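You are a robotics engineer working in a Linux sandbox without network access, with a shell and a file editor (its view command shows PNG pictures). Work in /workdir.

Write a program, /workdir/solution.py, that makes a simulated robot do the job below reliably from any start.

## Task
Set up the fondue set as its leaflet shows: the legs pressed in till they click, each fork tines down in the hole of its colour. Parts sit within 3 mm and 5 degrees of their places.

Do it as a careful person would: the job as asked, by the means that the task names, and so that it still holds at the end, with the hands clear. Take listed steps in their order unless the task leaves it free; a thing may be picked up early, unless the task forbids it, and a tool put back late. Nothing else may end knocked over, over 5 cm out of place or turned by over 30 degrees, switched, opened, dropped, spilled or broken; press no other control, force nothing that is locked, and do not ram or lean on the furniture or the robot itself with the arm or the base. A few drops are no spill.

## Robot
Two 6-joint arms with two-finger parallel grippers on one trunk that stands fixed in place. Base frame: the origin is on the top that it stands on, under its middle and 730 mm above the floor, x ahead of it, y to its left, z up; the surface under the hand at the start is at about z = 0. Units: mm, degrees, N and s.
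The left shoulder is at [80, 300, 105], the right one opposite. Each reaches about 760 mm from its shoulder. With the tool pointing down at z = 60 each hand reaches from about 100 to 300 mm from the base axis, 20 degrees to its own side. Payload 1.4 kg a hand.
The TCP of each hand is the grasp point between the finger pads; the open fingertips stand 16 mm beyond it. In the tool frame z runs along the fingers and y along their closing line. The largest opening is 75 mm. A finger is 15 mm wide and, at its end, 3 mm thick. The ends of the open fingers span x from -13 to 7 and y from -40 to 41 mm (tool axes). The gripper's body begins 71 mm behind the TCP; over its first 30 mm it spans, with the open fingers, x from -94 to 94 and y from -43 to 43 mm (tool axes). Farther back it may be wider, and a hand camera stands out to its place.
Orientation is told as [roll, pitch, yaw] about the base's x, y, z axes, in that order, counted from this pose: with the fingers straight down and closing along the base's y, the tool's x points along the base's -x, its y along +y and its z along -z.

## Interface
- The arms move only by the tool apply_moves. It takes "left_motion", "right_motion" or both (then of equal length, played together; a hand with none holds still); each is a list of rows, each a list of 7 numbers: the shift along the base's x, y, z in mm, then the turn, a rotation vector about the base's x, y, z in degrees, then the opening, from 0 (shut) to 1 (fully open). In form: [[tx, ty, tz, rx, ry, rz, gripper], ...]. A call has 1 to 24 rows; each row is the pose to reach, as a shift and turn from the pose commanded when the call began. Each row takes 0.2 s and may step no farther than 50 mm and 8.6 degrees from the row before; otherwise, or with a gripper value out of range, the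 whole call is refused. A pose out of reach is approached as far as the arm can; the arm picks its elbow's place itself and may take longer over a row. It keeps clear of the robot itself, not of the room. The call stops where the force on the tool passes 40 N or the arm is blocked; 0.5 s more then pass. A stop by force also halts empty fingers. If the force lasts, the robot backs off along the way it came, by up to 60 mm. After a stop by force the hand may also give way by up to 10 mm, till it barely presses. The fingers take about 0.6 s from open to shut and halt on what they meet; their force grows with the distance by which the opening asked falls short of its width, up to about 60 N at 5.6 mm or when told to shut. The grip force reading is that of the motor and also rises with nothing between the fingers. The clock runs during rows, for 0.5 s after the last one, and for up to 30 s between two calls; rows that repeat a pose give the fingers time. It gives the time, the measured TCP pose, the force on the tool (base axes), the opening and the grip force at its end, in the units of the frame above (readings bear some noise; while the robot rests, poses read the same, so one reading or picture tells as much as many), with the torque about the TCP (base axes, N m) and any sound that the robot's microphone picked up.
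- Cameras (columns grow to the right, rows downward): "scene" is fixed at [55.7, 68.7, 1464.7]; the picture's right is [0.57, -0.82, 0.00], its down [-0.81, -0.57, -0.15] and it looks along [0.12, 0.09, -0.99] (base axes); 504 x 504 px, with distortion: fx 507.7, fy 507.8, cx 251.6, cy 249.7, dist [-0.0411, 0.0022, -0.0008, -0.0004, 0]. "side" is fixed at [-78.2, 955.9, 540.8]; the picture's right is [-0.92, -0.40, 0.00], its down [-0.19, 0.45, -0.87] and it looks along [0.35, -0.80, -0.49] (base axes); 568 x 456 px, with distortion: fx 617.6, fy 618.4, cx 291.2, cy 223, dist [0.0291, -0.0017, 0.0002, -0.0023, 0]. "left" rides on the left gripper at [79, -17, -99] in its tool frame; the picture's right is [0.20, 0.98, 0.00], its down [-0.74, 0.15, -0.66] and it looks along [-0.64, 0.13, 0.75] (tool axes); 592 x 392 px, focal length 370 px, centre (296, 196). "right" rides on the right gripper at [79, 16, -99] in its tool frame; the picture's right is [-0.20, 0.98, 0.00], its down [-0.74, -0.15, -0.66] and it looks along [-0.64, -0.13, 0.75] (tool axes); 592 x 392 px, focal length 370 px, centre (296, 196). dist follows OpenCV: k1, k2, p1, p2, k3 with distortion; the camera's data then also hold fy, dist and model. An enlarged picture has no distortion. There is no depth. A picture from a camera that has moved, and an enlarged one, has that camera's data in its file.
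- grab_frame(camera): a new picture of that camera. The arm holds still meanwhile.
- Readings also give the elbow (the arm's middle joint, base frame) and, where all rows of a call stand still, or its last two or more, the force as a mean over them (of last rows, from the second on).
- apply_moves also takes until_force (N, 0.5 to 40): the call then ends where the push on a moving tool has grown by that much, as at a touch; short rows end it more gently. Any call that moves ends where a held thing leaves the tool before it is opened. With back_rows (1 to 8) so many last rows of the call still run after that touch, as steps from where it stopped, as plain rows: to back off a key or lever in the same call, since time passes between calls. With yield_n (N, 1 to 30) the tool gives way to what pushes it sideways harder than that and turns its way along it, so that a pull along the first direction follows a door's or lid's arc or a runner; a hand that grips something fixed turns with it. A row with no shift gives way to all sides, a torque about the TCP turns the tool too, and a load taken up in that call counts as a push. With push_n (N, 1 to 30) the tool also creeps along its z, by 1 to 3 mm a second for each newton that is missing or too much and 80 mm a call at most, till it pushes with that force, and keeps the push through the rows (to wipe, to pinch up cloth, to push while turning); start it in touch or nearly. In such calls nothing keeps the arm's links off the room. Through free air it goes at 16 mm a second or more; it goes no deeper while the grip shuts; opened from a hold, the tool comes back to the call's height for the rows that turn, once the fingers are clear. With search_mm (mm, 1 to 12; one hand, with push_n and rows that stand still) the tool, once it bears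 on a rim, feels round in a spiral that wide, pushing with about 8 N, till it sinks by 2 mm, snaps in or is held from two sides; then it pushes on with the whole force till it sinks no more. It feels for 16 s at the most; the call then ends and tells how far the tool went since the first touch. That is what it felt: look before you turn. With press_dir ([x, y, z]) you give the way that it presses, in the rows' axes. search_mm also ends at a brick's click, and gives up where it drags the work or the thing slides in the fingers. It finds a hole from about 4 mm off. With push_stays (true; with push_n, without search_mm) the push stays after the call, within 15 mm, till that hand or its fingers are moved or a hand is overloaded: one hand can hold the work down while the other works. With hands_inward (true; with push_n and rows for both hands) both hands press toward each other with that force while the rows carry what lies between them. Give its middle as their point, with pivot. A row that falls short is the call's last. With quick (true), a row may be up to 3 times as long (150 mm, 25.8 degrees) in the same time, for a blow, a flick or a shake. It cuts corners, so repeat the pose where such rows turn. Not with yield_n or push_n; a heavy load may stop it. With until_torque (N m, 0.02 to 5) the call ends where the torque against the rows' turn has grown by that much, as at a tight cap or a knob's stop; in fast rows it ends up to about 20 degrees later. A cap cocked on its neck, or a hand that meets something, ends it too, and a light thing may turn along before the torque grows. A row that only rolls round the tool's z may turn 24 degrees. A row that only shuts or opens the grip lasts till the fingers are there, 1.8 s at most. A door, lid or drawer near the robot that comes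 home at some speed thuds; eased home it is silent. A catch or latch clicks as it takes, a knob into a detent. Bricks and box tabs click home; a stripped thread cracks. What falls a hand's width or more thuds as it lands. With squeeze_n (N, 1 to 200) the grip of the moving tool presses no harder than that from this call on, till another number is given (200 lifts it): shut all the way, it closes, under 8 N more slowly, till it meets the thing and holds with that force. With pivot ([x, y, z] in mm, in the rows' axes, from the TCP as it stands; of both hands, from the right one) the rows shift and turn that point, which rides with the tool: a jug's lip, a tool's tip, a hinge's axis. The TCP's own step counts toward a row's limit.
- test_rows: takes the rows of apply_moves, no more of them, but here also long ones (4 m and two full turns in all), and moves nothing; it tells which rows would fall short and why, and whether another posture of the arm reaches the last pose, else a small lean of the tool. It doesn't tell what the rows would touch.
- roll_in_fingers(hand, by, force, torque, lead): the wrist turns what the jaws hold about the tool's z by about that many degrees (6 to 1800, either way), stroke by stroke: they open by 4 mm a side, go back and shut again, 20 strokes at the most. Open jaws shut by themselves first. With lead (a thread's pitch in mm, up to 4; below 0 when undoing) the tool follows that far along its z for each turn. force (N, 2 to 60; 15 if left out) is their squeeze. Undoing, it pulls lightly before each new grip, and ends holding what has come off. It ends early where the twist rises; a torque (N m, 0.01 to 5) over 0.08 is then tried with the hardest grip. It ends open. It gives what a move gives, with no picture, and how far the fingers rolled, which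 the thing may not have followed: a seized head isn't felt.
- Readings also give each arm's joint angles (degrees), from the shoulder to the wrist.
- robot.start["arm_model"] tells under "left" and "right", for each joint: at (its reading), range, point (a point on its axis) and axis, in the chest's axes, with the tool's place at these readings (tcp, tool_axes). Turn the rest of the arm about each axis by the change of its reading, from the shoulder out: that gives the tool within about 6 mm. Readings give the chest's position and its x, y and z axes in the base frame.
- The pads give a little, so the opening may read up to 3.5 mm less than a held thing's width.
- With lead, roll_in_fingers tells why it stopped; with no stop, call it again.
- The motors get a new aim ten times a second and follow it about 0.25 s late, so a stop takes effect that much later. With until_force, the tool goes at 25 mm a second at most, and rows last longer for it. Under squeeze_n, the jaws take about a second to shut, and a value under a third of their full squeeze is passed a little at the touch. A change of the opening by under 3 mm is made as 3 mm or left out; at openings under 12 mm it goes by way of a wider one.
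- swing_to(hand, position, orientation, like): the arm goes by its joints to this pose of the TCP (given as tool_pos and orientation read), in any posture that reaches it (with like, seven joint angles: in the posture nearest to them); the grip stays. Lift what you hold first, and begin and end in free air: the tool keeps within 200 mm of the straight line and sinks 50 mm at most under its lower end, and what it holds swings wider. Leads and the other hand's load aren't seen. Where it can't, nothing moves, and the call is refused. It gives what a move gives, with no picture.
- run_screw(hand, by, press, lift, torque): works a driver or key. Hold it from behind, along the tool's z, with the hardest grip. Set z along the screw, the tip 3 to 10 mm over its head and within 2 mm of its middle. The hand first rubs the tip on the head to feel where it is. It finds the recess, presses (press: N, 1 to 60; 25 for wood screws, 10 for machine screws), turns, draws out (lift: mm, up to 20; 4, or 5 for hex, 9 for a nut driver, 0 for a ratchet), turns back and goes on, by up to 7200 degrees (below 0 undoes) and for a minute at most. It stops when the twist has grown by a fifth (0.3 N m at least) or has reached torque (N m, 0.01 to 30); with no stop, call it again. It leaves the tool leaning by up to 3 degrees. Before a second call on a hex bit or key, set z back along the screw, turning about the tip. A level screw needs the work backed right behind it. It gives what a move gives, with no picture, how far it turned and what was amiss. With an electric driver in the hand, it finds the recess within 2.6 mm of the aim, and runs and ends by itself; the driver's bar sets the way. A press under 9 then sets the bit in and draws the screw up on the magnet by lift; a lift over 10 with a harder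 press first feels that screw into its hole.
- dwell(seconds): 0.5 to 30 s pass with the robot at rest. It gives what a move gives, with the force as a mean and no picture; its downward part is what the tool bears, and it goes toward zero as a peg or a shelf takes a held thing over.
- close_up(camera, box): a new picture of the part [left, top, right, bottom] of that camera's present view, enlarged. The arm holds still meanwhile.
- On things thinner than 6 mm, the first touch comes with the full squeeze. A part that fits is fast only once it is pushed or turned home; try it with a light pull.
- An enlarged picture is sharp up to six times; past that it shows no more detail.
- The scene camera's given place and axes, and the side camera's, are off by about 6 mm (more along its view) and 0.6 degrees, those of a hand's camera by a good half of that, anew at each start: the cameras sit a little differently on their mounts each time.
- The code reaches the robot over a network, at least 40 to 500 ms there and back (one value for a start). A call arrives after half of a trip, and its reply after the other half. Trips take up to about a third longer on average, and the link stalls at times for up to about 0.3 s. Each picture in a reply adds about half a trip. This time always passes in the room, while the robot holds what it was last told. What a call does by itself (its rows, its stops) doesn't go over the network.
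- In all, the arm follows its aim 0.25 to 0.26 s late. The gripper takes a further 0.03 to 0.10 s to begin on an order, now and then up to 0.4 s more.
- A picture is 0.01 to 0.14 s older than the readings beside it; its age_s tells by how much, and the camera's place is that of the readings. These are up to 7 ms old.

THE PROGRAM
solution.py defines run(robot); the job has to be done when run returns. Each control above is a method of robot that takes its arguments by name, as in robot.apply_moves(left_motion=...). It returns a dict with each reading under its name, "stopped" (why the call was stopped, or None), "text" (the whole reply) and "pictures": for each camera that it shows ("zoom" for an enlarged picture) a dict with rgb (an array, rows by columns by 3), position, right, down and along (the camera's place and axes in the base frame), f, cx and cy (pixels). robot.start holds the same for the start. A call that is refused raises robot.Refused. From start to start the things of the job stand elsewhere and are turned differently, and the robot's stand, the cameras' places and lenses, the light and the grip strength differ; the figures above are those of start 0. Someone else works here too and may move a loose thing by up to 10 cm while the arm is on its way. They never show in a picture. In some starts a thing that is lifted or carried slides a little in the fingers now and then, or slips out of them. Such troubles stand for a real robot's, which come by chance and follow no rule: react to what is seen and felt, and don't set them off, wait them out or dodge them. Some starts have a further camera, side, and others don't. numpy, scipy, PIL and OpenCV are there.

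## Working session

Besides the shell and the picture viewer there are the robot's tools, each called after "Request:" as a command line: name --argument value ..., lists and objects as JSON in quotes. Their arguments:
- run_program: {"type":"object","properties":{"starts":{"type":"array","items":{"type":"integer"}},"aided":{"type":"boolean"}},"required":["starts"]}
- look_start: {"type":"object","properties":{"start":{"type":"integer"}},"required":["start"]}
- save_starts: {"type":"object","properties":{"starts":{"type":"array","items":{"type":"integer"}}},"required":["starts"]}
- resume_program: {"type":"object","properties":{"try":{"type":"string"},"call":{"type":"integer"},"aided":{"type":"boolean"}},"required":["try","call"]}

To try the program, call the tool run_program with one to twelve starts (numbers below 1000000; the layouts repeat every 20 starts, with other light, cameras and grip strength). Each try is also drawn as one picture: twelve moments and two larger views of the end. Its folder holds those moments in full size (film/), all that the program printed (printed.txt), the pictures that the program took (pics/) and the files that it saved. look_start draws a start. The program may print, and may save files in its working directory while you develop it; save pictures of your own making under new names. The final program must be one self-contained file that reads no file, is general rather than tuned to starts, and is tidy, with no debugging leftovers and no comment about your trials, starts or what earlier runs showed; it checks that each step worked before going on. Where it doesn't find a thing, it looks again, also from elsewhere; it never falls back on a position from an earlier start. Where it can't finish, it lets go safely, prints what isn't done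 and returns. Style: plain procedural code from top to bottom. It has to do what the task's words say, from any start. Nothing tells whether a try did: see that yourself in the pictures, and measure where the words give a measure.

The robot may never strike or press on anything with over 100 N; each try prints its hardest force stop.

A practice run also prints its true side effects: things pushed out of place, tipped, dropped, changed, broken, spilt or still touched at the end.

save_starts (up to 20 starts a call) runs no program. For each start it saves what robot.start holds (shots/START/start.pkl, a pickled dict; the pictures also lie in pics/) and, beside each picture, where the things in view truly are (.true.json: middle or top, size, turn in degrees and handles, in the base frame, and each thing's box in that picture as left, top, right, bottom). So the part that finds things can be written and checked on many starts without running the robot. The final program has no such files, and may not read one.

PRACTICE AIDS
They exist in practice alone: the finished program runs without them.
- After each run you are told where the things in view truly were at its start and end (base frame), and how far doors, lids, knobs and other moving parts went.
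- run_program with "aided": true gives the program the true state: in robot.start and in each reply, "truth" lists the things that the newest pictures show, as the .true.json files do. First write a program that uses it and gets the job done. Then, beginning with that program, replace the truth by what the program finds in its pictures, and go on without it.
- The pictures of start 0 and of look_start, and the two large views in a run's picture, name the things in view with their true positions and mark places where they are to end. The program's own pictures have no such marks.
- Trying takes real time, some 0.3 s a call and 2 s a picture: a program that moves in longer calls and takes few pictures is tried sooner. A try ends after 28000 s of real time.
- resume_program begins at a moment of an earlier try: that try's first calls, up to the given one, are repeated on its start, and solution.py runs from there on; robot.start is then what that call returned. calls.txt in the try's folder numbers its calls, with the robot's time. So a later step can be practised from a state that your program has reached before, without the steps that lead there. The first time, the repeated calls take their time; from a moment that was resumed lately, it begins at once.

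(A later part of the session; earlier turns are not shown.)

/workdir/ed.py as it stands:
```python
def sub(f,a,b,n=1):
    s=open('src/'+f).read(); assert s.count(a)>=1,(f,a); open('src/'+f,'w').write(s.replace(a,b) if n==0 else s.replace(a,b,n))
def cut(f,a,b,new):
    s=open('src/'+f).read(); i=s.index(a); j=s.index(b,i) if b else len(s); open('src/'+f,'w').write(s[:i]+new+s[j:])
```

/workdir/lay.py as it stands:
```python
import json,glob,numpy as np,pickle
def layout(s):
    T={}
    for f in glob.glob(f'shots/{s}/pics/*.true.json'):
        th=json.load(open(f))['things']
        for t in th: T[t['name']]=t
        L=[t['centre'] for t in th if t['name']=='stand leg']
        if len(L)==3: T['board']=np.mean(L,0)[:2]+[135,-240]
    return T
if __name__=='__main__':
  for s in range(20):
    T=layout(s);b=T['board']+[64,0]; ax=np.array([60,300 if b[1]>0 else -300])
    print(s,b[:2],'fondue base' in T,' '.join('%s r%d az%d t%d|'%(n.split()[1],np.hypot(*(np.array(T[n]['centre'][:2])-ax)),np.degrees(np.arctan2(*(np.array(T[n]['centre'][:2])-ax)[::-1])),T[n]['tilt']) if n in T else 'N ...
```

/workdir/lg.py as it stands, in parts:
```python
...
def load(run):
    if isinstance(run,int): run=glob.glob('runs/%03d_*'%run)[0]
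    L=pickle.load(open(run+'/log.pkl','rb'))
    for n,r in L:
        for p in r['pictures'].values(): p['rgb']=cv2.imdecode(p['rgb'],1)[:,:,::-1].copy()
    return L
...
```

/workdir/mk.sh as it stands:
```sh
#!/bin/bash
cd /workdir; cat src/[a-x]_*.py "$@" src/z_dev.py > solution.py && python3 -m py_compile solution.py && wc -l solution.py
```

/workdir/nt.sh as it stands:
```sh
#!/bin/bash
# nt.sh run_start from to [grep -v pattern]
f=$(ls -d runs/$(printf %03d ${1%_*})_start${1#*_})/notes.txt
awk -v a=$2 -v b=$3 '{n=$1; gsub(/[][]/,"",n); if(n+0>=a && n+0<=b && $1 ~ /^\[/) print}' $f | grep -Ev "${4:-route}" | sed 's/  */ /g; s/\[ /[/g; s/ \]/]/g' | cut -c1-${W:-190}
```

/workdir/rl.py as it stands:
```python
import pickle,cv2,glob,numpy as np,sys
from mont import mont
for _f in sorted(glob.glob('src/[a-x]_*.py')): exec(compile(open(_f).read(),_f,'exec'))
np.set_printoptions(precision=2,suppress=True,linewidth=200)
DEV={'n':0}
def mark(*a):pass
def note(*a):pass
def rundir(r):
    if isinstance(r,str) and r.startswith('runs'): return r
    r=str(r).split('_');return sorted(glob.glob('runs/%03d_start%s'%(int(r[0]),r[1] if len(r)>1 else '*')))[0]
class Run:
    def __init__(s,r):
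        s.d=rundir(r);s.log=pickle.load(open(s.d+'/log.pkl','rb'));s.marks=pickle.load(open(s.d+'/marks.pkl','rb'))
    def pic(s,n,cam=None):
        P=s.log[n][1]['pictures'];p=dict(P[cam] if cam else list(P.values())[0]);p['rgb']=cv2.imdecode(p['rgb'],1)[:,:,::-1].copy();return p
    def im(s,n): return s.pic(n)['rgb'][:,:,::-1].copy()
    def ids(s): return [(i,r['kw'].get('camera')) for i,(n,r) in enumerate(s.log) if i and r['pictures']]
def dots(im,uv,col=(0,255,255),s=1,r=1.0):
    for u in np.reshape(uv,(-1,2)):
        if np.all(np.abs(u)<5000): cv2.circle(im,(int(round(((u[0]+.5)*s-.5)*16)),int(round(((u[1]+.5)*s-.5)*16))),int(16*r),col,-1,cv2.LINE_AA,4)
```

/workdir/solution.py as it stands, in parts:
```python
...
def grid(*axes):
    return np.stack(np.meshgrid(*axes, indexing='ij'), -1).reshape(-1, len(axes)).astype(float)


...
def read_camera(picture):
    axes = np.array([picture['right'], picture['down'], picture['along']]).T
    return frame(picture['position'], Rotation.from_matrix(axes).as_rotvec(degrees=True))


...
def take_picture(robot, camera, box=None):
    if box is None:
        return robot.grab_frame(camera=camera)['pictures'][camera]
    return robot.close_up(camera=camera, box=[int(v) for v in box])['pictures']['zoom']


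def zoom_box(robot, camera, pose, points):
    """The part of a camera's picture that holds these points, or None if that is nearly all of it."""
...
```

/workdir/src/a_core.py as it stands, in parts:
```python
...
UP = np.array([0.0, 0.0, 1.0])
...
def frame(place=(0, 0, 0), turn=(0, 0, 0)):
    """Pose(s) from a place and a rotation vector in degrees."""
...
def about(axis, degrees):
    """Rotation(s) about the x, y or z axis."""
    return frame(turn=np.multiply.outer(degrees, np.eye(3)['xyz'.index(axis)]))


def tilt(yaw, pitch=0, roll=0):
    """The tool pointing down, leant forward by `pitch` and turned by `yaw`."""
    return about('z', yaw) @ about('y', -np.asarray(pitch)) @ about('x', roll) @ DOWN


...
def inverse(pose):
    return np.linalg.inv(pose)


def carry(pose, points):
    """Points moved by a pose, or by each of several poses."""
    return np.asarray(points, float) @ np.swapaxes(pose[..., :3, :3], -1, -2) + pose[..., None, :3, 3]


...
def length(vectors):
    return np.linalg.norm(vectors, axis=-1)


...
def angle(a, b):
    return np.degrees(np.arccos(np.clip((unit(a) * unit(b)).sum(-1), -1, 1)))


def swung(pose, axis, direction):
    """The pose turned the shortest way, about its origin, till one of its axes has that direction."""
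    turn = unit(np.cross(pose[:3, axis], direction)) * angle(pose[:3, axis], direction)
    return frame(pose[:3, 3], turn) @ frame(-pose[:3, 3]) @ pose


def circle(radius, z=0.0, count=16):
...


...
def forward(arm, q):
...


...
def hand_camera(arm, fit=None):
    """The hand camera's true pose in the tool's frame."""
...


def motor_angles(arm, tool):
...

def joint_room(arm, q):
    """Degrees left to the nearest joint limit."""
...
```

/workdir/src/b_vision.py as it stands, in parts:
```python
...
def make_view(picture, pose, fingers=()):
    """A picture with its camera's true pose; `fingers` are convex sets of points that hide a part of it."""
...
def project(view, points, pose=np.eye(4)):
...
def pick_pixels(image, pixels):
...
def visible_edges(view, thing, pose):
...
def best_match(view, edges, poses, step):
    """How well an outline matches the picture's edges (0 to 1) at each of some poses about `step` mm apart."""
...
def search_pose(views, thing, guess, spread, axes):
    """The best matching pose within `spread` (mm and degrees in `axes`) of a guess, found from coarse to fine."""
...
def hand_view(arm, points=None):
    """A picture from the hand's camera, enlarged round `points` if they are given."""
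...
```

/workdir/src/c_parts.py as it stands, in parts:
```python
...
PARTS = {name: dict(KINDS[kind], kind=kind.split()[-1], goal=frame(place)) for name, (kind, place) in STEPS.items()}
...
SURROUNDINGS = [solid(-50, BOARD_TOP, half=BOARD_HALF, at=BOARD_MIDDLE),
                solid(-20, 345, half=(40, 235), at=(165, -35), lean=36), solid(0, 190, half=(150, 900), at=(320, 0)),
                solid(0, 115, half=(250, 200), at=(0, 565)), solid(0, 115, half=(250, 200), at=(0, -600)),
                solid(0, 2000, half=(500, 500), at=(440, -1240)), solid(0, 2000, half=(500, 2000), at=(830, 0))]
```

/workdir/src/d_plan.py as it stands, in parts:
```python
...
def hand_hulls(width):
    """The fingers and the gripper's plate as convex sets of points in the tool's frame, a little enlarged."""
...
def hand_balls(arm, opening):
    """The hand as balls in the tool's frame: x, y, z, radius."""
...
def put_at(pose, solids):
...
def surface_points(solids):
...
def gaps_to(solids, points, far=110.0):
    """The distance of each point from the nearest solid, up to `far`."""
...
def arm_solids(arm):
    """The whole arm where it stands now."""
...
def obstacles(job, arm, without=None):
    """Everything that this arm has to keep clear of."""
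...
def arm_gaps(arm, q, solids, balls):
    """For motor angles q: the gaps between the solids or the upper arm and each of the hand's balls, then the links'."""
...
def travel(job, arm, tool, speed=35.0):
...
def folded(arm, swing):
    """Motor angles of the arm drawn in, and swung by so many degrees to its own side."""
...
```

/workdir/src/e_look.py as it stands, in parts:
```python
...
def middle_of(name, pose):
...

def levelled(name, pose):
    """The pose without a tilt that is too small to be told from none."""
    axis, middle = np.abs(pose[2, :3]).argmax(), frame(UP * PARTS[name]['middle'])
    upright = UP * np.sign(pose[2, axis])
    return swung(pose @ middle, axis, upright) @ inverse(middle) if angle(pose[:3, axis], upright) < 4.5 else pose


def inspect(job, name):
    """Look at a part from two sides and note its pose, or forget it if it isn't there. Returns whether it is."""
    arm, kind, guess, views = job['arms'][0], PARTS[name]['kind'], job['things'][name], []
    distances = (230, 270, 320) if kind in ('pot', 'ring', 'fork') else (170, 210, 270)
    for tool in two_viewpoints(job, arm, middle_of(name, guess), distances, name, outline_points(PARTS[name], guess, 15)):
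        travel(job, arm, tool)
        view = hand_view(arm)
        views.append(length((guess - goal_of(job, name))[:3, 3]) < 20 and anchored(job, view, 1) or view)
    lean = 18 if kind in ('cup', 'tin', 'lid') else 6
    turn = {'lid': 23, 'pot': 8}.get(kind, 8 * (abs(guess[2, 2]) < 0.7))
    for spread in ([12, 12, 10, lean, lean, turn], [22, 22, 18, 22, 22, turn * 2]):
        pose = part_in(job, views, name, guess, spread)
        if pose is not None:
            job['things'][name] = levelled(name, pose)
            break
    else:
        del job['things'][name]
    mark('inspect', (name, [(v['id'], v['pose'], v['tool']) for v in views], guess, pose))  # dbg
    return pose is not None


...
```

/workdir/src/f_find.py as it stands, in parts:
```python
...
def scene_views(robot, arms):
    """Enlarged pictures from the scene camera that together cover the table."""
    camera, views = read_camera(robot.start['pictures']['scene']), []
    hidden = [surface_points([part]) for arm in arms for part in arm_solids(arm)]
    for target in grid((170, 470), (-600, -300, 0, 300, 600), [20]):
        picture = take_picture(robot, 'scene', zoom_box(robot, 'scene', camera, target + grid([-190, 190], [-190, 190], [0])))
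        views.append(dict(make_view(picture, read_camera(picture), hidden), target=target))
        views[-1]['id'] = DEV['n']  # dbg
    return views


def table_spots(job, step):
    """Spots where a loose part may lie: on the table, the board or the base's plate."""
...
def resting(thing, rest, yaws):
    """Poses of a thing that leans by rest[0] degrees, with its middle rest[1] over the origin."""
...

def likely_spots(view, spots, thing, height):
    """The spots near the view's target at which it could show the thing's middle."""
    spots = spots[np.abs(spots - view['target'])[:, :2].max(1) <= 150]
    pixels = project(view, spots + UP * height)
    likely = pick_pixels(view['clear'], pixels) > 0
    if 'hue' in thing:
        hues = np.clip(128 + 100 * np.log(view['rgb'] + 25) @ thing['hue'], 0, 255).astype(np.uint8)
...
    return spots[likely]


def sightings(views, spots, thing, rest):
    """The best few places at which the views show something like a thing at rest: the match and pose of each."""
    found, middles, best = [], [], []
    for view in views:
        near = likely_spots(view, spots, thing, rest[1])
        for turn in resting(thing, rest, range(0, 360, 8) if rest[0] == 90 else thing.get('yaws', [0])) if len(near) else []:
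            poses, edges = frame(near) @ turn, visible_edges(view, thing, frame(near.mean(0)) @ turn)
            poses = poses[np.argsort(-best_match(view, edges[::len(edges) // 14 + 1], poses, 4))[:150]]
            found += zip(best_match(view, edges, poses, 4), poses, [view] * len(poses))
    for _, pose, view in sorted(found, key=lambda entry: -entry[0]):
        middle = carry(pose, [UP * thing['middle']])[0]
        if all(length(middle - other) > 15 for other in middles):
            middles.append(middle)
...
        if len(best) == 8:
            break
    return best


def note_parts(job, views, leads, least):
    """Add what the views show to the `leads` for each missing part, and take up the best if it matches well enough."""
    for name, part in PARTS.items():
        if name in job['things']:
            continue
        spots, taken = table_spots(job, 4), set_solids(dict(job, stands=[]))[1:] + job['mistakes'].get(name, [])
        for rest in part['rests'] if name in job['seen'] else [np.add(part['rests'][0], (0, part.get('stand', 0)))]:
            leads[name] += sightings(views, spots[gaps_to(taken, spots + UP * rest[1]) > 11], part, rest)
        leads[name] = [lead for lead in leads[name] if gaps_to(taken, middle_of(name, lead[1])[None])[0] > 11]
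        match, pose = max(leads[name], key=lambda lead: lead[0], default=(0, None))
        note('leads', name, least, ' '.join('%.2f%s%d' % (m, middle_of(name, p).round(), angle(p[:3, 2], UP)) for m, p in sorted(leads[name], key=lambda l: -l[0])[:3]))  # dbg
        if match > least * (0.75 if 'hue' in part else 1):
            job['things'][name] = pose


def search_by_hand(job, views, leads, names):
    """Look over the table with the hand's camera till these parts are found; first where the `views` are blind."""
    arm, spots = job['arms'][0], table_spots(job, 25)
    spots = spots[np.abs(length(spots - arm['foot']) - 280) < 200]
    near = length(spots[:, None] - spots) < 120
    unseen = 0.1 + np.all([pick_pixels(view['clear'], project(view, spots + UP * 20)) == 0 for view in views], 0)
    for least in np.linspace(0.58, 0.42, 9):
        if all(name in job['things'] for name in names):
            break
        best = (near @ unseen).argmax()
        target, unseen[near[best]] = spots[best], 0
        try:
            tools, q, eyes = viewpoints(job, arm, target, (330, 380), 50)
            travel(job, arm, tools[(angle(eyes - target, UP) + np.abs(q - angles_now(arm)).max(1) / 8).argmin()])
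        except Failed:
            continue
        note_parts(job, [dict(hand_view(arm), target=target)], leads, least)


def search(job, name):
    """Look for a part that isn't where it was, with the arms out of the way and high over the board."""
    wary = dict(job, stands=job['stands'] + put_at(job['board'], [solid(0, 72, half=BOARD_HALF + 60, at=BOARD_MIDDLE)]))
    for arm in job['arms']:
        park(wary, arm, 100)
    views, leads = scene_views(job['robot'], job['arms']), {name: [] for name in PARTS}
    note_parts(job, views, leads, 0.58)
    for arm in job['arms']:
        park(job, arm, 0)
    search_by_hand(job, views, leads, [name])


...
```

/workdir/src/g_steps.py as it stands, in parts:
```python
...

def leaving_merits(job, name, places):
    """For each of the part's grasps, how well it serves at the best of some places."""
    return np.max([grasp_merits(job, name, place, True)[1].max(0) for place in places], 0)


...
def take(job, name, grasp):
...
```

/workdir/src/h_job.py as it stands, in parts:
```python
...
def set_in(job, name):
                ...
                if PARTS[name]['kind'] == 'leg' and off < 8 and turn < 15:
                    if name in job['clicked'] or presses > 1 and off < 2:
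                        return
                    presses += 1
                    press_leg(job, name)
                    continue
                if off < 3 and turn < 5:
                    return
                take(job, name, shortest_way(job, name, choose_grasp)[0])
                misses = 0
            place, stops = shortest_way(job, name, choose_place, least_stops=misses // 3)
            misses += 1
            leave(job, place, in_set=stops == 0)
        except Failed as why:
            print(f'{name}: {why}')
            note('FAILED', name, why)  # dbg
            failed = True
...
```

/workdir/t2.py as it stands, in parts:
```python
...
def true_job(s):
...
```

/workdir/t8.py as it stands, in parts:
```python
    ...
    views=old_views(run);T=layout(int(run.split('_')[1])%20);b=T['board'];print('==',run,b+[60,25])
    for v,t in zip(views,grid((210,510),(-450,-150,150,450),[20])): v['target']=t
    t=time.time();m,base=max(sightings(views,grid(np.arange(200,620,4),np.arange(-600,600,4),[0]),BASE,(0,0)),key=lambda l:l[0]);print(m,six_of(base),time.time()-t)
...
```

```bash
cd /workdir && cat >> src/z_dev.py <<'E'
def side(job, place, size=45):
    robot = job['robot']
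    if 'side' in robot.start['pictures']:
        take_picture(robot, 'side', zoom_box(robot, 'side', read_camera(robot.start['pictures']['side']), grid([-size, size], [-size, size], [-size, size]) + place))
E
cat > chk.py <<'E'
import dis,builtins,sys
code=compile(open('solution.py').read(),'solution.py','exec');G={};exec(code,G);used=set()
def walk(c):
    for i in dis.get_instructions(c):
        if i.opname in('LOAD_GLOBAL','LOAD_NAME'):
            used.add(i.argval)
            if i.argval not in G and not hasattr(builtins,i.argval): print('UNDEFINED',i.argval,'in',c.co_name)
    for k in c.co_consts:
        if hasattr(k,'co_code'): walk(k)
walk(code)
print('unused:',[k for k in G if k not in used and not k.startswith('__')])
E
echo 'python3 chk.py' >> mk.sh; ./mk.sh; for r in 13_30 13_21; do echo == $r; ./nt.sh $r 0 100 'route|play|calibrate|viewpoints|fork|leg|ring|pot' | head -60; done
```

```text
1423 solution.py
unused: []
== 13_30
[12] base at 0.99 [388.86 322.63 0. 0. 0. -0.64]
[12] leads cup 0.58 0.37[234. 330. 28.]0 0.37[234. 330. 28.]0 0.23[21. 17. 18.]0
[12] leads tin 0.58 0.79[239. 330. 30.]0 0.29[383. 316. 47.]0 0.21[202. 68. 30.]0
[12] leads lid 0.58 0.16[62. -294. 15.]0 0.16[422. 50. 25.]0 0.15[72. -308. 15.]0
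[19] fit [0.04 -0.06 0.04 -2.39 0.41 0.92 -5.89 4.49 1.88 -0.63 0. 0. -0.35 -0.02 -0.84 -0. -0.08 -0.05] [0.19 0.28 0.15 0.13 0.39 0.17]
[40] fit [0.14 -0.28 0.49 2.64 -2.36 -2.46 20.09 13.1 -3.08 0.33 -0.26 -0. 3.58 0.35 -3.7 -0.17 0.01 -0.08] [0.92 1.12 0.64 0.69 0.7 0.9]
[42] leads cup 0.58 0.23[21. 17. 18.]0 0.21[21. -20. 18.]0 0.20[244. 198. 28.]0
[42] leads lid 0.58 0.16[62. -294. 15.]0 0.16[266. 381. 25.]0 0.16[422. 50. 25.]0
[44] leads cup 0.52 0.26[197. 605. 28.]0 0.25[187. 610. 28.]0 0.23[21. 17. 18.]0
[44] leads lid 0.52 0.16[62. -294. 15.]0 0.16[266. 381. 25.]0 0.16[422. 50. 25.]0
[47] leads cup 0.50 0.26[197. 605. 28.]0 0.25[187. 610. 28.]0 0.23[21. 17. 18.]0
[47] leads lid 0.50 0.19[207. 60. 25.]0 0.18[208. 100. 25.]0 0.18[339. 18. 25.]0
[49] leads cup 0.48 0.26[197. 605. 28.]0 0.25[187. 610. 28.]0 0.23[21. 17. 18.]0
[49] leads lid 0.48 0.19[207. 60. 25.]0 0.18[208. 100. 25.]0 0.18[339. 18. 25.]0
[51] leads cup 0.46 0.26[197. 605. 28.]0 0.25[187. 610. 28.]0 0.23[21. 17. 18.]0
[51] leads lid 0.46 0.19[207. 60. 25.]0 0.18[208. 100. 25.]0 0.18[339. 18. 25.]0
[53] leads cup 0.44 0.26[197. 605. 28.]0 0.25[187. 610. 28.]0 0.24[97. 98. 18.]0
[53] leads lid 0.44 0.19[207. 60. 25.]0 0.18[206. 103. 25.]0 0.18[208. 100. 25.]0
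[56] leads cup 0.42 0.26[197. 605. 28.]0 0.26[192. 575. 28.]0 0.25[187. 610. 28.]0
[56] leads lid 0.42 0.19[207. 60. 25.]0 0.18[206. 103. 25.]0 0.18[208. 100. 25.]0
[68] leads cup 0.58 0.23[73. 386. 18.]0 0.22[66. -275. 18.]0 0.21[19. 24. 18.]0
[68] leads lid 0.58 0.19[75. 381. 15.]0 0.16[427. 49. 25.]0 0.14[65. -286. 15.]0
[73] leads cup 0.58 0.25[195. 616. 28.]0 0.23[73. 386. 18.]0 0.22[195. 584. 28.]0
[73] leads lid 0.58 0.19[75. 381. 15.]0 0.16[427. 49. 25.]0 0.15[103. 430. 15.]0
[76] leads cup 0.54 0.68[129. 190. 18.]0 0.41[224. 193. 28.]0 0.41[224. 193. 28.]0
[76] leads lid 0.54 0.97[220. 195. 25.]0 0.20[236. 195. 25.]0 0.19[75. 381. 15.]0
[80] part cup 2 0.61 0.52 [-0.04 3.21 1.72 1.35 2.61 -0.] [128.09 193.91 1.75]
[80] in place? cup [-259.95 -129.14 -25.58] [-0. -0. 0.]
[80] grasp cup [32, 0] 0.93 1.00
[82] part cup 1 0.68 0.55 [3.2 -1.88 -4.6 0.01 0.01 0.] [132.1 191.61 -2.88]
[84] part cup 1 0.67 0.55 [0.12 0.24 0.19 -0.02 -0.01 -0.] [132.22 191.84 -2.69]
[88] held cup near [-0.51 0.46 0.18 0.15 0.39 -0.02] gain 0.86 0.59 [-0.25 0.6 1.22 -0.18 -2.71 0.01]
[88] place cup 36 0.99 [388.86 322.63 27.3 0. 0. 39.36]
[90] held cup near [-0.01 0.35 0.03 0.03 0.34 -0.02] gain 0.87 0.79 [2.26 0.58 -2.92 1.18 -3.79 -0.13]
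[92] held cup near [0.09 0.31 -0.11 0.11 0.43 -0.03] gain 1.03 0.79 [1.66 -0.06 -3.39 0.15 -0.44 -0.03]
[92] base 0.69 [-0.49 -0.52 0.01 0.09 -0.13 -0.14]
[93] Traceback (most recent call last):
== 13_21
[12] base at 0.99 [431.38 -137.92 0. 0. 0. -0.24]
[12] leads cup 0.58 0.66[294. -96. 28.]0 0.46[142. -274. 18.]0 0.29[69. 287. 18.]0
[12] leads tin 0.58 0.65[147. -272. 20.]0 0.33[298. -92. 30.]0 0.29[426. -134. 47.]0
[12] leads lid 0.58 0.96[155. -351. 15.]0 0.24[293. -93. 25.]0 0.18[254. -399. 25.]0
[19] fit [0.16 0.43 -0.15 1.53 -0.5 -1.31 8.24 -0.5 -2.21 0.52 -0.34 -0. 0.9 1.33 -7.05 -0.1 0.04 0.02] [0.23 0.16 0.07 0.15 0.54 0.53]
[39] fit [0.59 0.43 -0.05 4.26 2.81 2.74 17.11 -0.67 -2.45 0.06 -0.25 0. 3.05 -3.58 -5.3 0.35 0.14 0.04] [1.45 1.37 1.29 1.4 0.91 0.79]
[43] part cup 2 0.60 0.32 [-2.26 -2.13 0.37 -4.63 3.96 0.] [290.23 -99.11 10.47]
[43] in place? cup [-140.59 39.45 -16.87] [-4.21 4.41 0.16]
[43] grasp cup [3, 0] 0.99 0.99
[45] part cup 1 0.79 0.39 [0.03 -0.61 -1.11 -0.01 0. 0.] [290.26 -99.72 9.36]
[47] part cup 1 0.68 0.37 [-0.3 0.02 -0.37 -0.01 -0. 0.] [289.96 -99.7 8.99]
[51] held cup near [-0.74 -0.43 -0.84 -0.21 0.08 0.01] gain 1.34 0.66 [-2.3 -0.35 -1.1 -1.18 -6.26 0.03]
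[51] place cup 36 0.99 [431.38 -137.92 27.3 0. 0. -10.24]
[53] held cup near [0.06 0.03 -0.11 -0.2 0.05 -0.01] gain 0.99 0.72 [-1.55 -0.25 2.91 0.11 1.19 0.05]
[55] held cup near [0.44 0.03 -0.57 -0.44 0.1 -0.01] gain 1.00 0.73 [-1.33 -0.23 2.6 0.2 1.48 0.02]
[55] base 0.84 [-0.89 -0.95 0.35 0.17 -0.05 -0.12]
[57] base 0.92 [-0.5 -0.59 1.22 0.09 -0.18 -0.13]
[60] base 0.86 [-3. -1.29 -2.17 -0. 0.53 -0.17]
[60] part cup 2 0.76 0.84 [-1.44 0.34 0.36 -0.14 0.12 -0.01] [431.37 -139.32 42.4]
[61] Traceback (most recent call last):
```

```bash
cd /workdir && python3 show.py 13_30 4 0.6 41-56 72-76
```

```text
[42, 44, 47, 49, 51, 53, 56, 73, 76]
```

View /workdir/v/a.png

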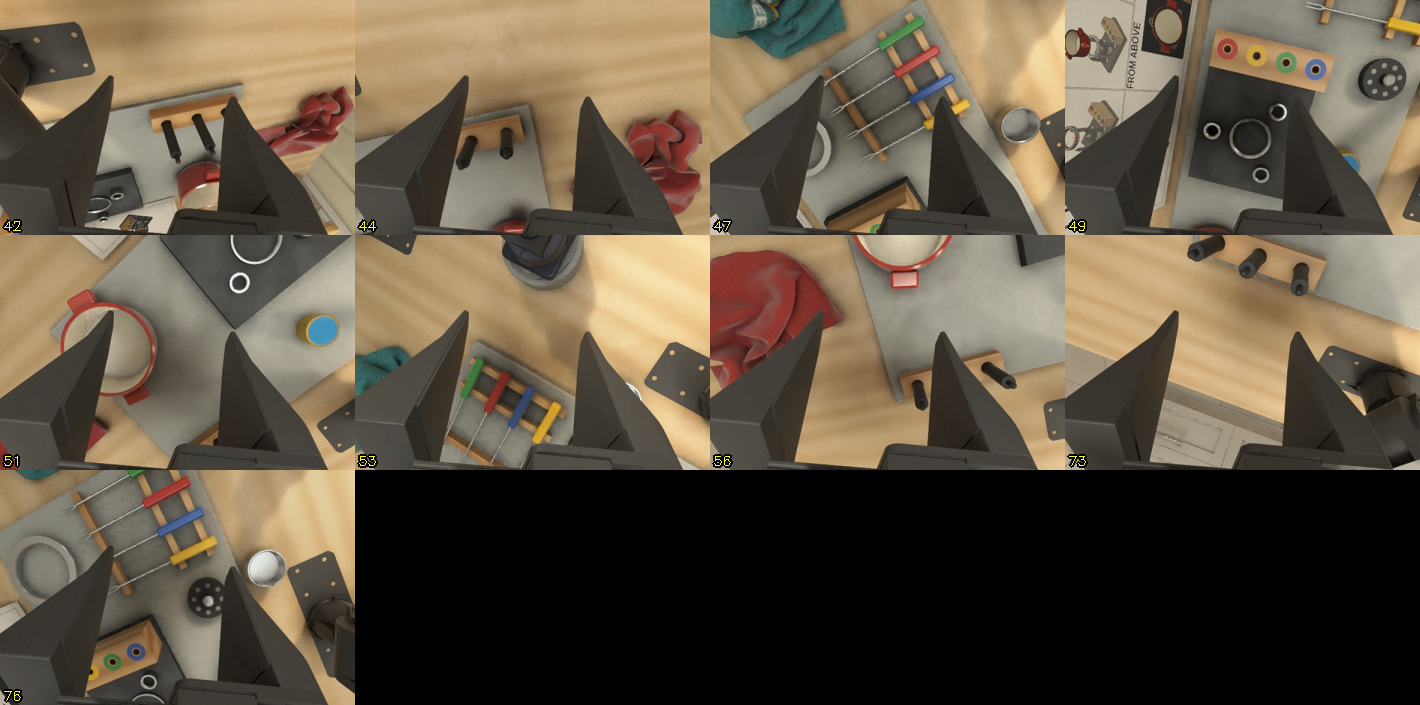

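```bash
cd /workdir && python3 - <<'E'
from ed import *
cut('f_find.py','def likely_spots(','def note_parts(','''def likely_spots(view, spots, thing, height):
    """The spots at which the view could show the thing's middle, in groups that are seen from about the same side."""
    spots = spots[np.abs(spots - view['target'])[:, :2].max(1) <= view['reach']]
    pixels = project(view, spots + UP * height)
    likely = pick_pixels(view['clear'], pixels) > 0
    if 'hue' in thing:
        hues = np.clip(128 + 100 * np.log(view['rgb'] + 25) @ thing['hue'], 0, 255).astype(np.uint8)
        likely &= pick_pixels(cv2.subtract(hues, cv2.medianBlur(hues, 51)), pixels) > 20
    groups = np.rint((spots[likely] - view['target']) / view['pose'][2, 3] * 3)[:, :2] @ [1, 100]
    return [spots[likely][groups == group] for group in np.unique(groups)]


def sightings(views, spots, thing, rest):
    """The best few places at which the views show something like a thing at rest: the match and pose of each."""
    found, middles, best = [], [], []
    for view in views:
        for near in likely_spots(view, spots, thing, rest[1]):
            for turn in resting(thing, rest, range(0, 360, 8) if rest[0] == 90 else thing.get('yaws', [0])):
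                poses, edges = frame(near) @ turn, visible_edges(view, thing, frame(near.mean(0)) @ turn)
                poses = poses[np.argsort(-best_match(view, edges[::len(edges) // 14 + 1], poses, 4))[:100]]
                found += zip(best_match(view, edges, poses, 4), poses, [view] * len(poses))
    for _, pose, view in sorted(found, key=lambda entry: -entry[0]):
        middle = carry(pose, [UP * thing['middle']])[0]
        if all(length(middle - other) > 15 for other in middles):
            middles.append(middle)
            best.append(search_pose([view], thing, pose, [8, 8, 0, 0, 0, 8], frame(middle))[::-1])
        if len(best) == 8:
            break
    return best


''')
sub('f_find.py',"hidden), target=target))","hidden), target=target, reach=150))")
cut('f_find.py','def search_by_hand(','def search(','''def search_by_hand(job, views, leads, names):
    """Look over the table with the hand's camera till these parts are found; first where the `views` are blind."""
    arm, spots = job['arms'][0], table_spots(job, 20) + UP * 20
    azimuth, reach, pitch, yaw = grid(range(-75, 76, 15), (200, 270, 340), (5, 15, 25), (-105, -70, 0, 70, 105)).T
    tools = (frame(arm['foot']) @ about('z', azimuth) @ frame(np.outer(reach, [1, 0, 0]) + UP * 190)
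             @ about('y', -pitch) @ tilt(yaw))
    tools = tools[joint_room(arm, motor_angles(arm, tools)) > 3]
    tools = tools[arm_gaps(arm, motor_angles(arm, tools), obstacles(job, arm), hand_balls(arm, arm['opening'])).min(1) > 35]
    local = carry(inverse(tools @ hand_camera(arm)), spots)
    sees = (np.abs(local[..., :2] / local[..., 2:] - [0, -0.2]) < [0.7, 0.25]).all(-1) & (length(local) < 430) & (local[..., 2] > 0)
    unseen = 0.05 + np.all([pick_pixels(view['clear'], project(view, spots)) == 0 for view in views], 0)
    for least in np.linspace(0.58, 0.42, 9):
        if all(name in job['things'] for name in names):
            break
        best = (sees @ unseen).argmax()
        unseen[sees[best]] /= 30
        travel(job, arm, tools[best])
        note_parts(job, [dict(hand_view(arm), target=spots[sees[best]].mean(0), reach=260)], leads, least)


''')
E
cat > t10.py <<'E'
from t2 import *
import rl
cams=[pickle.load(open(f'shots/{s}/start.pkl','rb'))['pictures']['scene'] for s in range(20)]
hist=[]
for s in range(20):
  for ci in (s,(s+5)%20,(s+10)%20):
    job=true_job(s);c=cams[ci]
    for a in job['arms']: a['reading']=forward(a,folded(a,100))
    v=make_view(c,read_camera(c),[surface_points([p]) for a in job['arms'] for p in arm_solids(a)])
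    for a in job['arms']: a['reading']=a['command']
    truth=dict(job['things'])
    miss=[n for n,p in truth.items() if pick_pixels(v['clear'],project(v,surface_points(PARTS[n]['solids']),p)).mean()<0.7]
    if not miss: continue
    for n in miss: del job['things'][n]
    looks=[]
    def trav(job,arm,tool): arm['reading']=arm['command']=tool;looks.append(tool)
    def hv(arm): return make_view(job['robot'].start['pictures'][arm['hand']],arm['reading']@hand_camera(arm),[carry(arm['reading'],p) for p in hand_hulls(75)])
    def npar(job,views,leads,least):
        w=views[0]
        for n in miss:
            if pick_pixels(w['clear'],project(w,surface_points(PARTS[n]['solids']),truth[n])).mean()>0.85 and np.abs(middle_of(n,truth[n])-w['target'])[:2].max()<260: job['things'][n]=truth[n]
    rl.travel,rl.hand_view,rl.note_parts=trav,hv,npar
    search_by_hand(job,[v],{},PARTS);hist.append((s,ci,len(looks),[n for n in miss if n not in job['things']]))
print(hist)
E
python3 t10.py; python3 show.py 13_21 3 0.85 41-55; ./nt.sh 13_21 20 39 'route|play'
```

```text
[(0, 10, 1, []), (1, 1, 3, []), (2, 2, 2, []), (3, 13, 2, []), (4, 4, 1, []), (5, 5, 9, ['lid']), (5, 10, 2, []), (6, 6, 2, []), (10, 10, 2, []), (10, 15, 2, []), (11, 16, 2, []), (11, 1, 3, []), (12, 17, 1, []), (12, 2, 4, []), (15, 15, 9, ['lid']), (15, 5, 2, []), (16, 16, 2, []), (16, 1, 9, ['leg 3']), (16, 6, 2, []), (17, 2, 2, [])]
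[41, 43, 45, 47, 51, 53, 55]
[23] calibrate right [20. 17. 76. 79. 90. 1.] 0.96 [12.18 20.39 8.75 3.9 -3.54 2.5]
[25] calibrate right [-23. -24. 133. 42. 35. 61.] 0.99 [-7.46 -5.11 -6.15 -0.66 -0.11 -0.4]
[27] calibrate right [34. -77. 166. 21. 103. 109.] 0.91 [1.14 -2.3 -3.39 -0.78 0.54 0.12]
[30] calibrate right [56. -16. 142. 22. 138. -71.] 0.94 [2.51 4.08 2.81 0.41 -0.11 -0.18]
[32] calibrate right [12. -56. 150. 30. 83. -111.] 0.95 [0.78 -1.44 0.07 -0.4 0.38 -0.14]
[34] calibrate right [42. 11. 92. 68. 116. -66.] 0.97 [-1.4 -0.02 -0.71 0.07 -0.16 -0.06]
[37] calibrate right [11. -9. 122. 37. 85. 96.] 0.99 [0.64 -1.53 0.33 0.04 -0.27 -0.33]
[39] calibrate right [-3. 12. 91. 67. 58. 34.] 0.99 [0.46 -0.02 0.08 0.18 -0.24 -0.14]
[39] fit [0.59 0.43 -0.05 4.26 2.81 2.74 17.11 -0.67 -2.45 0.06 -0.25 0. 3.05 -3.58 -5.3 0.35 0.14 0.04] [1.45 1.37 1.29 1.4 0.91 0.79]
[39] viewpoints 440 [1. 1.]
```

View /workdir/v/a.png

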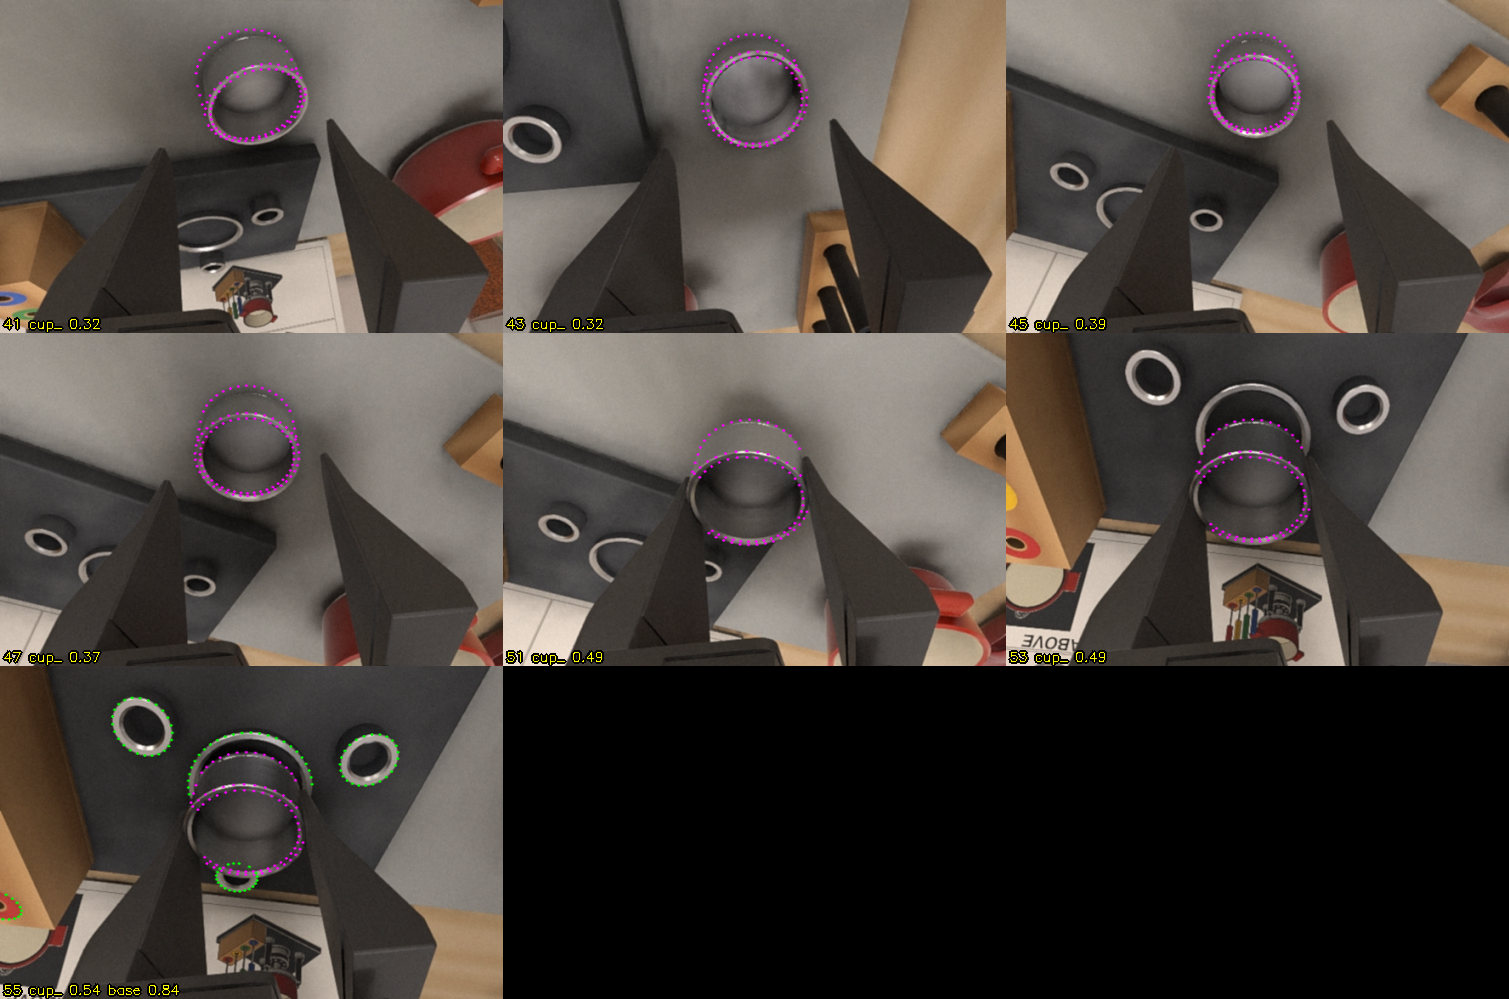

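```bash
cd /workdir && python3 - <<'E'
from t2 import *
job=true_job(5);arm=job['arms'][0];spots=table_spots(job,20)+UP*20
azimuth, reach, pitch, yaw,roll,z = grid(range(-75, 76, 15), (140,200, 270, 340), (-5,5, 15, 25), (-110, -70, 0, 70, 110),(-25,0,25),(150,190)).T
tools = (frame(arm['foot']) @ about('z', azimuth) @ frame(np.outer(reach, [1, 0, 0]) + np.outer(z,UP)) @ about('y', -pitch) @about('x',roll)@ tilt(yaw))
ok=joint_room(arm, motor_angles(arm, tools)) > 3
ok[ok]=arm_gaps(arm, motor_angles(arm, tools[ok]), obstacles(job, arm), hand_balls(arm, arm['opening'])).min(1) > 35
local = carry(inverse(tools @ hand_camera(arm)), spots)
sees = (np.abs(local[..., :2] / local[..., 2:] - [0, -0.2]) < [0.7, 0.25]).all(-1) & (length(local) < 430) & (local[..., 2] > 0)
r=length((spots-arm['foot'])[:,:2])
for nm,m in (('old',ok&(roll==0)&(z==190)&(reach>150)&(pitch>0)),('roll',ok&(z==190)&(reach>150)&(pitch>0)),('all',ok)):
    print(nm,m.sum(),[(a,sees[m][:,(r>a)&(r<a+40)].any(0).mean().round(2)) for a in range(80,480,40)],sees[m].sum(1).max())
k=length(spots-[169,215,30]).argmin();print(np.c_[azimuth, reach, pitch, yaw,roll,z][ok&sees[:,k]][::12])
E
```

```text
old 316 [(80, np.float64(0.98)), (120, np.float64(1.0)), (160, np.float64(1.0)), (200, np.float64(1.0)), (240, np.float64(1.0)), (280, np.float64(1.0)), (320, np.float64(1.0)), (360, np.float64(1.0)), (400, np.float64(1.0)), (440, np.float64(1.0))] 205
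roll 771 [(80, np.float64(0.98)), (120, np.float64(1.0)), (160, np.float64(1.0)), (200, np.float64(1.0)), (240, np.float64(1.0)), (280, np.float64(1.0)), (320, np.float64(1.0)), (360, np.float64(1.0)), (400, np.float64(1.0)), (440, np.float64(1.0))] 205
all 2073 [(80, np.float64(1.0)), (120, np.float64(1.0)), (160, np.float64(1.0)), (200, np.float64(1.0)), (240, np.float64(1.0)), (280, np.float64(1.0)), (320, np.float64(1.0)), (360, np.float64(1.0)), (400, np.float64(1.0)), (440, np.float64(1.0))] 226
[[ -75.  140.    5.   70.    0.  150.]
 [ -75.  200.   15.  110.    0.  190.]
 [ -60.  140.   25.   70.   25.  150.]
 [ -60.  200.   25. -110.   25.  150.]
 [ -45.  140.   15.   70.  -25.  150.]
 [ -45.  200.    5.   70.    0.  150.]
 [ -45.  200.   15.  110.    0.  190.]
 [ -45.  270.    5. -110.    0.  150.]
 [ -30.  140.   15.  110.    0.  150.]
 [ -30.  200.   15. -110.    0.  190.]
 [ -30.  200.   25.  110.  -25.  150.]
 [ -30.  270.   15.  110.    0.  150.]
 [ -15.  200.    5.  -70.   25.  150.]
 [ -15.  200.   25.  110.  -25.  190.]
 [   0.  140.   25. -110.    0.  190.]
 [   0.  270.    5. -110.    0.  150.]]
```

```bash
cd /workdir && python3 - <<'E'
from ed import *
sub('f_find.py',"- [0, -0.2]) < [0.7, 0.25])","- [0, -0.22]) < [0.65, 0.22])")
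sub('f_find.py',"""        unseen[sees[best]] /= 30
        travel(job, arm, tools[best])
        note_parts(job, [dict(hand_view(arm), target=spots[sees[best]].mean(0), reach=260)], leads, least)
""","""        travel(job, arm, tools[best])
        note_parts(job, [dict(hand_view(arm), target=spots[sees[best]].mean(0), reach=260)], leads, least)
        unseen[sees[best]] /= 5
        sees[best] = False
""")
cut('e_look.py','def levelled(','def inspect(','')
sub('e_look.py',"job['things'][name] = levelled(name, pose)","job['things'][name] = pose")
sub('g_steps.py','def leaving_merits(','''def levelled(name, pose):
    """The pose without a tilt that is too small to be told from none."""
    axis, middle = np.abs(pose[2, :3]).argmax(), frame(UP * PARTS[name]['middle'])
    upright = UP * np.sign(pose[2, axis])
    return swung(pose @ middle, axis, upright) @ inverse(middle) if angle(pose[:3, axis], upright) < 7.5 else pose


def leaving_merits(''')
sub('h_job.py',"                take(job, name, shortest_way","                job['things'][name] = levelled(name, job['things'][name])\n                take(job, name, shortest_way")
E
python3 t10.py;  python3 t8.py 12_14 | cut -c1-60 | tail -14; ./mk.sh
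```

```text
[(0, 10, 1, []), (1, 1, 4, []), (2, 2, 2, []), (3, 13, 3, []), (4, 4, 1, []), (5, 5, 7, []), (5, 10, 4, []), (6, 6, 2, []), (10, 10, 2, []), (10, 15, 2, []), (11, 16, 2, []), (11, 1, 4, []), (12, 17, 1, []), (12, 2, 2, []), (15, 15, 7, []), (15, 5, 6, []), (16, 16, 2, []), (16, 1, 9, ['leg 3']), (16, 6, 2, []), (17, 2, 2, [])]
== 12_14 [430. 215.]
1427 solution.py
unused: []Traceback (most recent call last):
  File "/workdir/t8.py", line 8, in <module>
    t=time.time();m,base=max(sightings(views,grid(np.arange(200,620,4),np.arange(-600,600,4),[0]),BASE,(0,0)),key=lambda l:l[0]);print(m,six_of(base),time.time()-t)
                             ~~~~~~~~~^^^^^^^^^^^^^^^^^^^^^^^^^^^^^^^^^^^^^^^^^^^^^^^^^^^^^^^^^^^^^^^^^^^^^^^
  File "src/f_find.py", line 45, in sightings
    for near in likely_spots(view, spots, thing, rest[1]):
                ~~~~~~~~~~~~^^^^^^^^^^^^^^^^^^^^^^^^^^^^^
  File "src/f_find.py", line 31, in likely_spots
    spots = spots[np.abs(spots - view['target'])[:, :2].max(1) <= view['reach']]
                                                                  ~~~~^^^^^^^^^
KeyError: 'reach'
```

```bash
cd /workdir && python3 - <<'E'
from ed import *
sub('f_find.py',"""    unseen = 0.05 + np.all([pick_pixels(view['clear'], project(view, spots)) == 0 for view in views], 0)
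""","""    hidden = np.all([pick_pixels(view['clear'], project(view, spots + circle(25, 0, 4)[:, None])) == 0 for view in views], 0)
    unseen = (0.05 + hidden.mean(0)) * np.exp(-gaps_to(put_at(job['board'], SURROUNDINGS[:1]), spots, 300.0) / 60)
""")
E
sed -i "s/v\['target'\]=t/v['target']=t;v['reach']=150/" t8.py; python3 t10.py;  python3 t8.py 12_14 | cut -c1-60 | tail -14; ./mk.sh
```

```text
[(0, 10, 1, []), (1, 1, 2, []), (2, 2, 2, []), (3, 13, 2, []), (4, 4, 2, []), (5, 5, 3, []), (5, 10, 2, []), (6, 6, 1, []), (10, 10, 2, []), (10, 15, 2, []), (11, 16, 1, []), (11, 1, 2, []), (12, 17, 3, []), (12, 2, 9, ['tin']), (15, 15, 5, []), (15, 5, 2, []), (16, 16, 9, []), (16, 1, 2, []), (16, 6, 1, []), (17, 2, 2, [])]
0.9320361343383136 [424.55 211.48   0.     0.     0.     0.0
leads cup 0.58 0.73[266. 280.  28.]0 0.36[187. 111.  18.]0 0
leads tin 0.58 0.80[294. 197.  30.]0 0.30[418. 210.  47.]0 0
leads lid 0.58 0.81[190. 116.  15.]0 0.27[ 60. 297.  15.]0 0
leads leg 1 0.58 0.75[233. 374.  62.]0 0.73[233. 472.  62.]0
leads leg 2 0.58 0.73[233. 472.  62.]0 0.72[232. 422.  62.]0
leads leg 3 0.58 0.72[232. 422.  62.]0 0.49[562. -30.  52.]0
leads ring 0.58 0.73[470. -56.  22.]0 0.45[459. -57.  22.]0 
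leads pot 0.58 0.84[372. 430.  70.]0 0.09[375. 421.  70.]0 0
leads red fork 0.58 0.62[258. -69.  27.]89 0.33[238.   4.  2
leads yellow fork 0.58 0.58[259.  14.  27.]89 0.48[264.  14.
leads green fork 0.58 0.49[ 259. -111.   27.]89 0.41[ 273. -
leads blue fork 0.58 0.69[258. -28.  27.]89 0.56[252. -28.  
26.508657693862915 []
1428 solution.py
unused: []
```

```bash
cd /workdir && python3 lay.py | sed -n '13p;17p'; sed -i 's#spots, 300.0) / 60)#spots, 300.0) / 120)#; s#np.linspace(0.58, 0.42, 9)#np.linspace(0.58, 0.42, 12)#; s#/= 5$#/= 4#' src/f_find.py; python3 t10.py; ./mk.sh
```

```text
12 [384. 290.] True cup r184 az17 t0| tin r175 az-76 t0| lid r187 az-11 t0| ring r445 az-34 t0| pot r382 az39 t0| -167.0
16 [434. 290.] True cup r250 az19 t0| tin r220 az-12 t0| lid r162 az-55 t0| ring r487 az-31 t0| pot r370 az37 t0| 111.0
[(0, 10, 1, []), (1, 1, 3, []), (2, 2, 2, []), (3, 13, 3, []), (4, 4, 1, []), (5, 5, 7, []), (5, 10, 4, []), (6, 6, 2, []), (10, 10, 2, []), (10, 15, 2, []), (11, 16, 1, []), (11, 1, 3, []), (12, 17, 2, []), (12, 2, 5, []), (15, 15, 7, []), (15, 5, 2, []), (16, 16, 4, []), (16, 1, 5, []), (16, 6, 2, []), (17, 2, 2, [])]
1428 solution.py
unused: []
```

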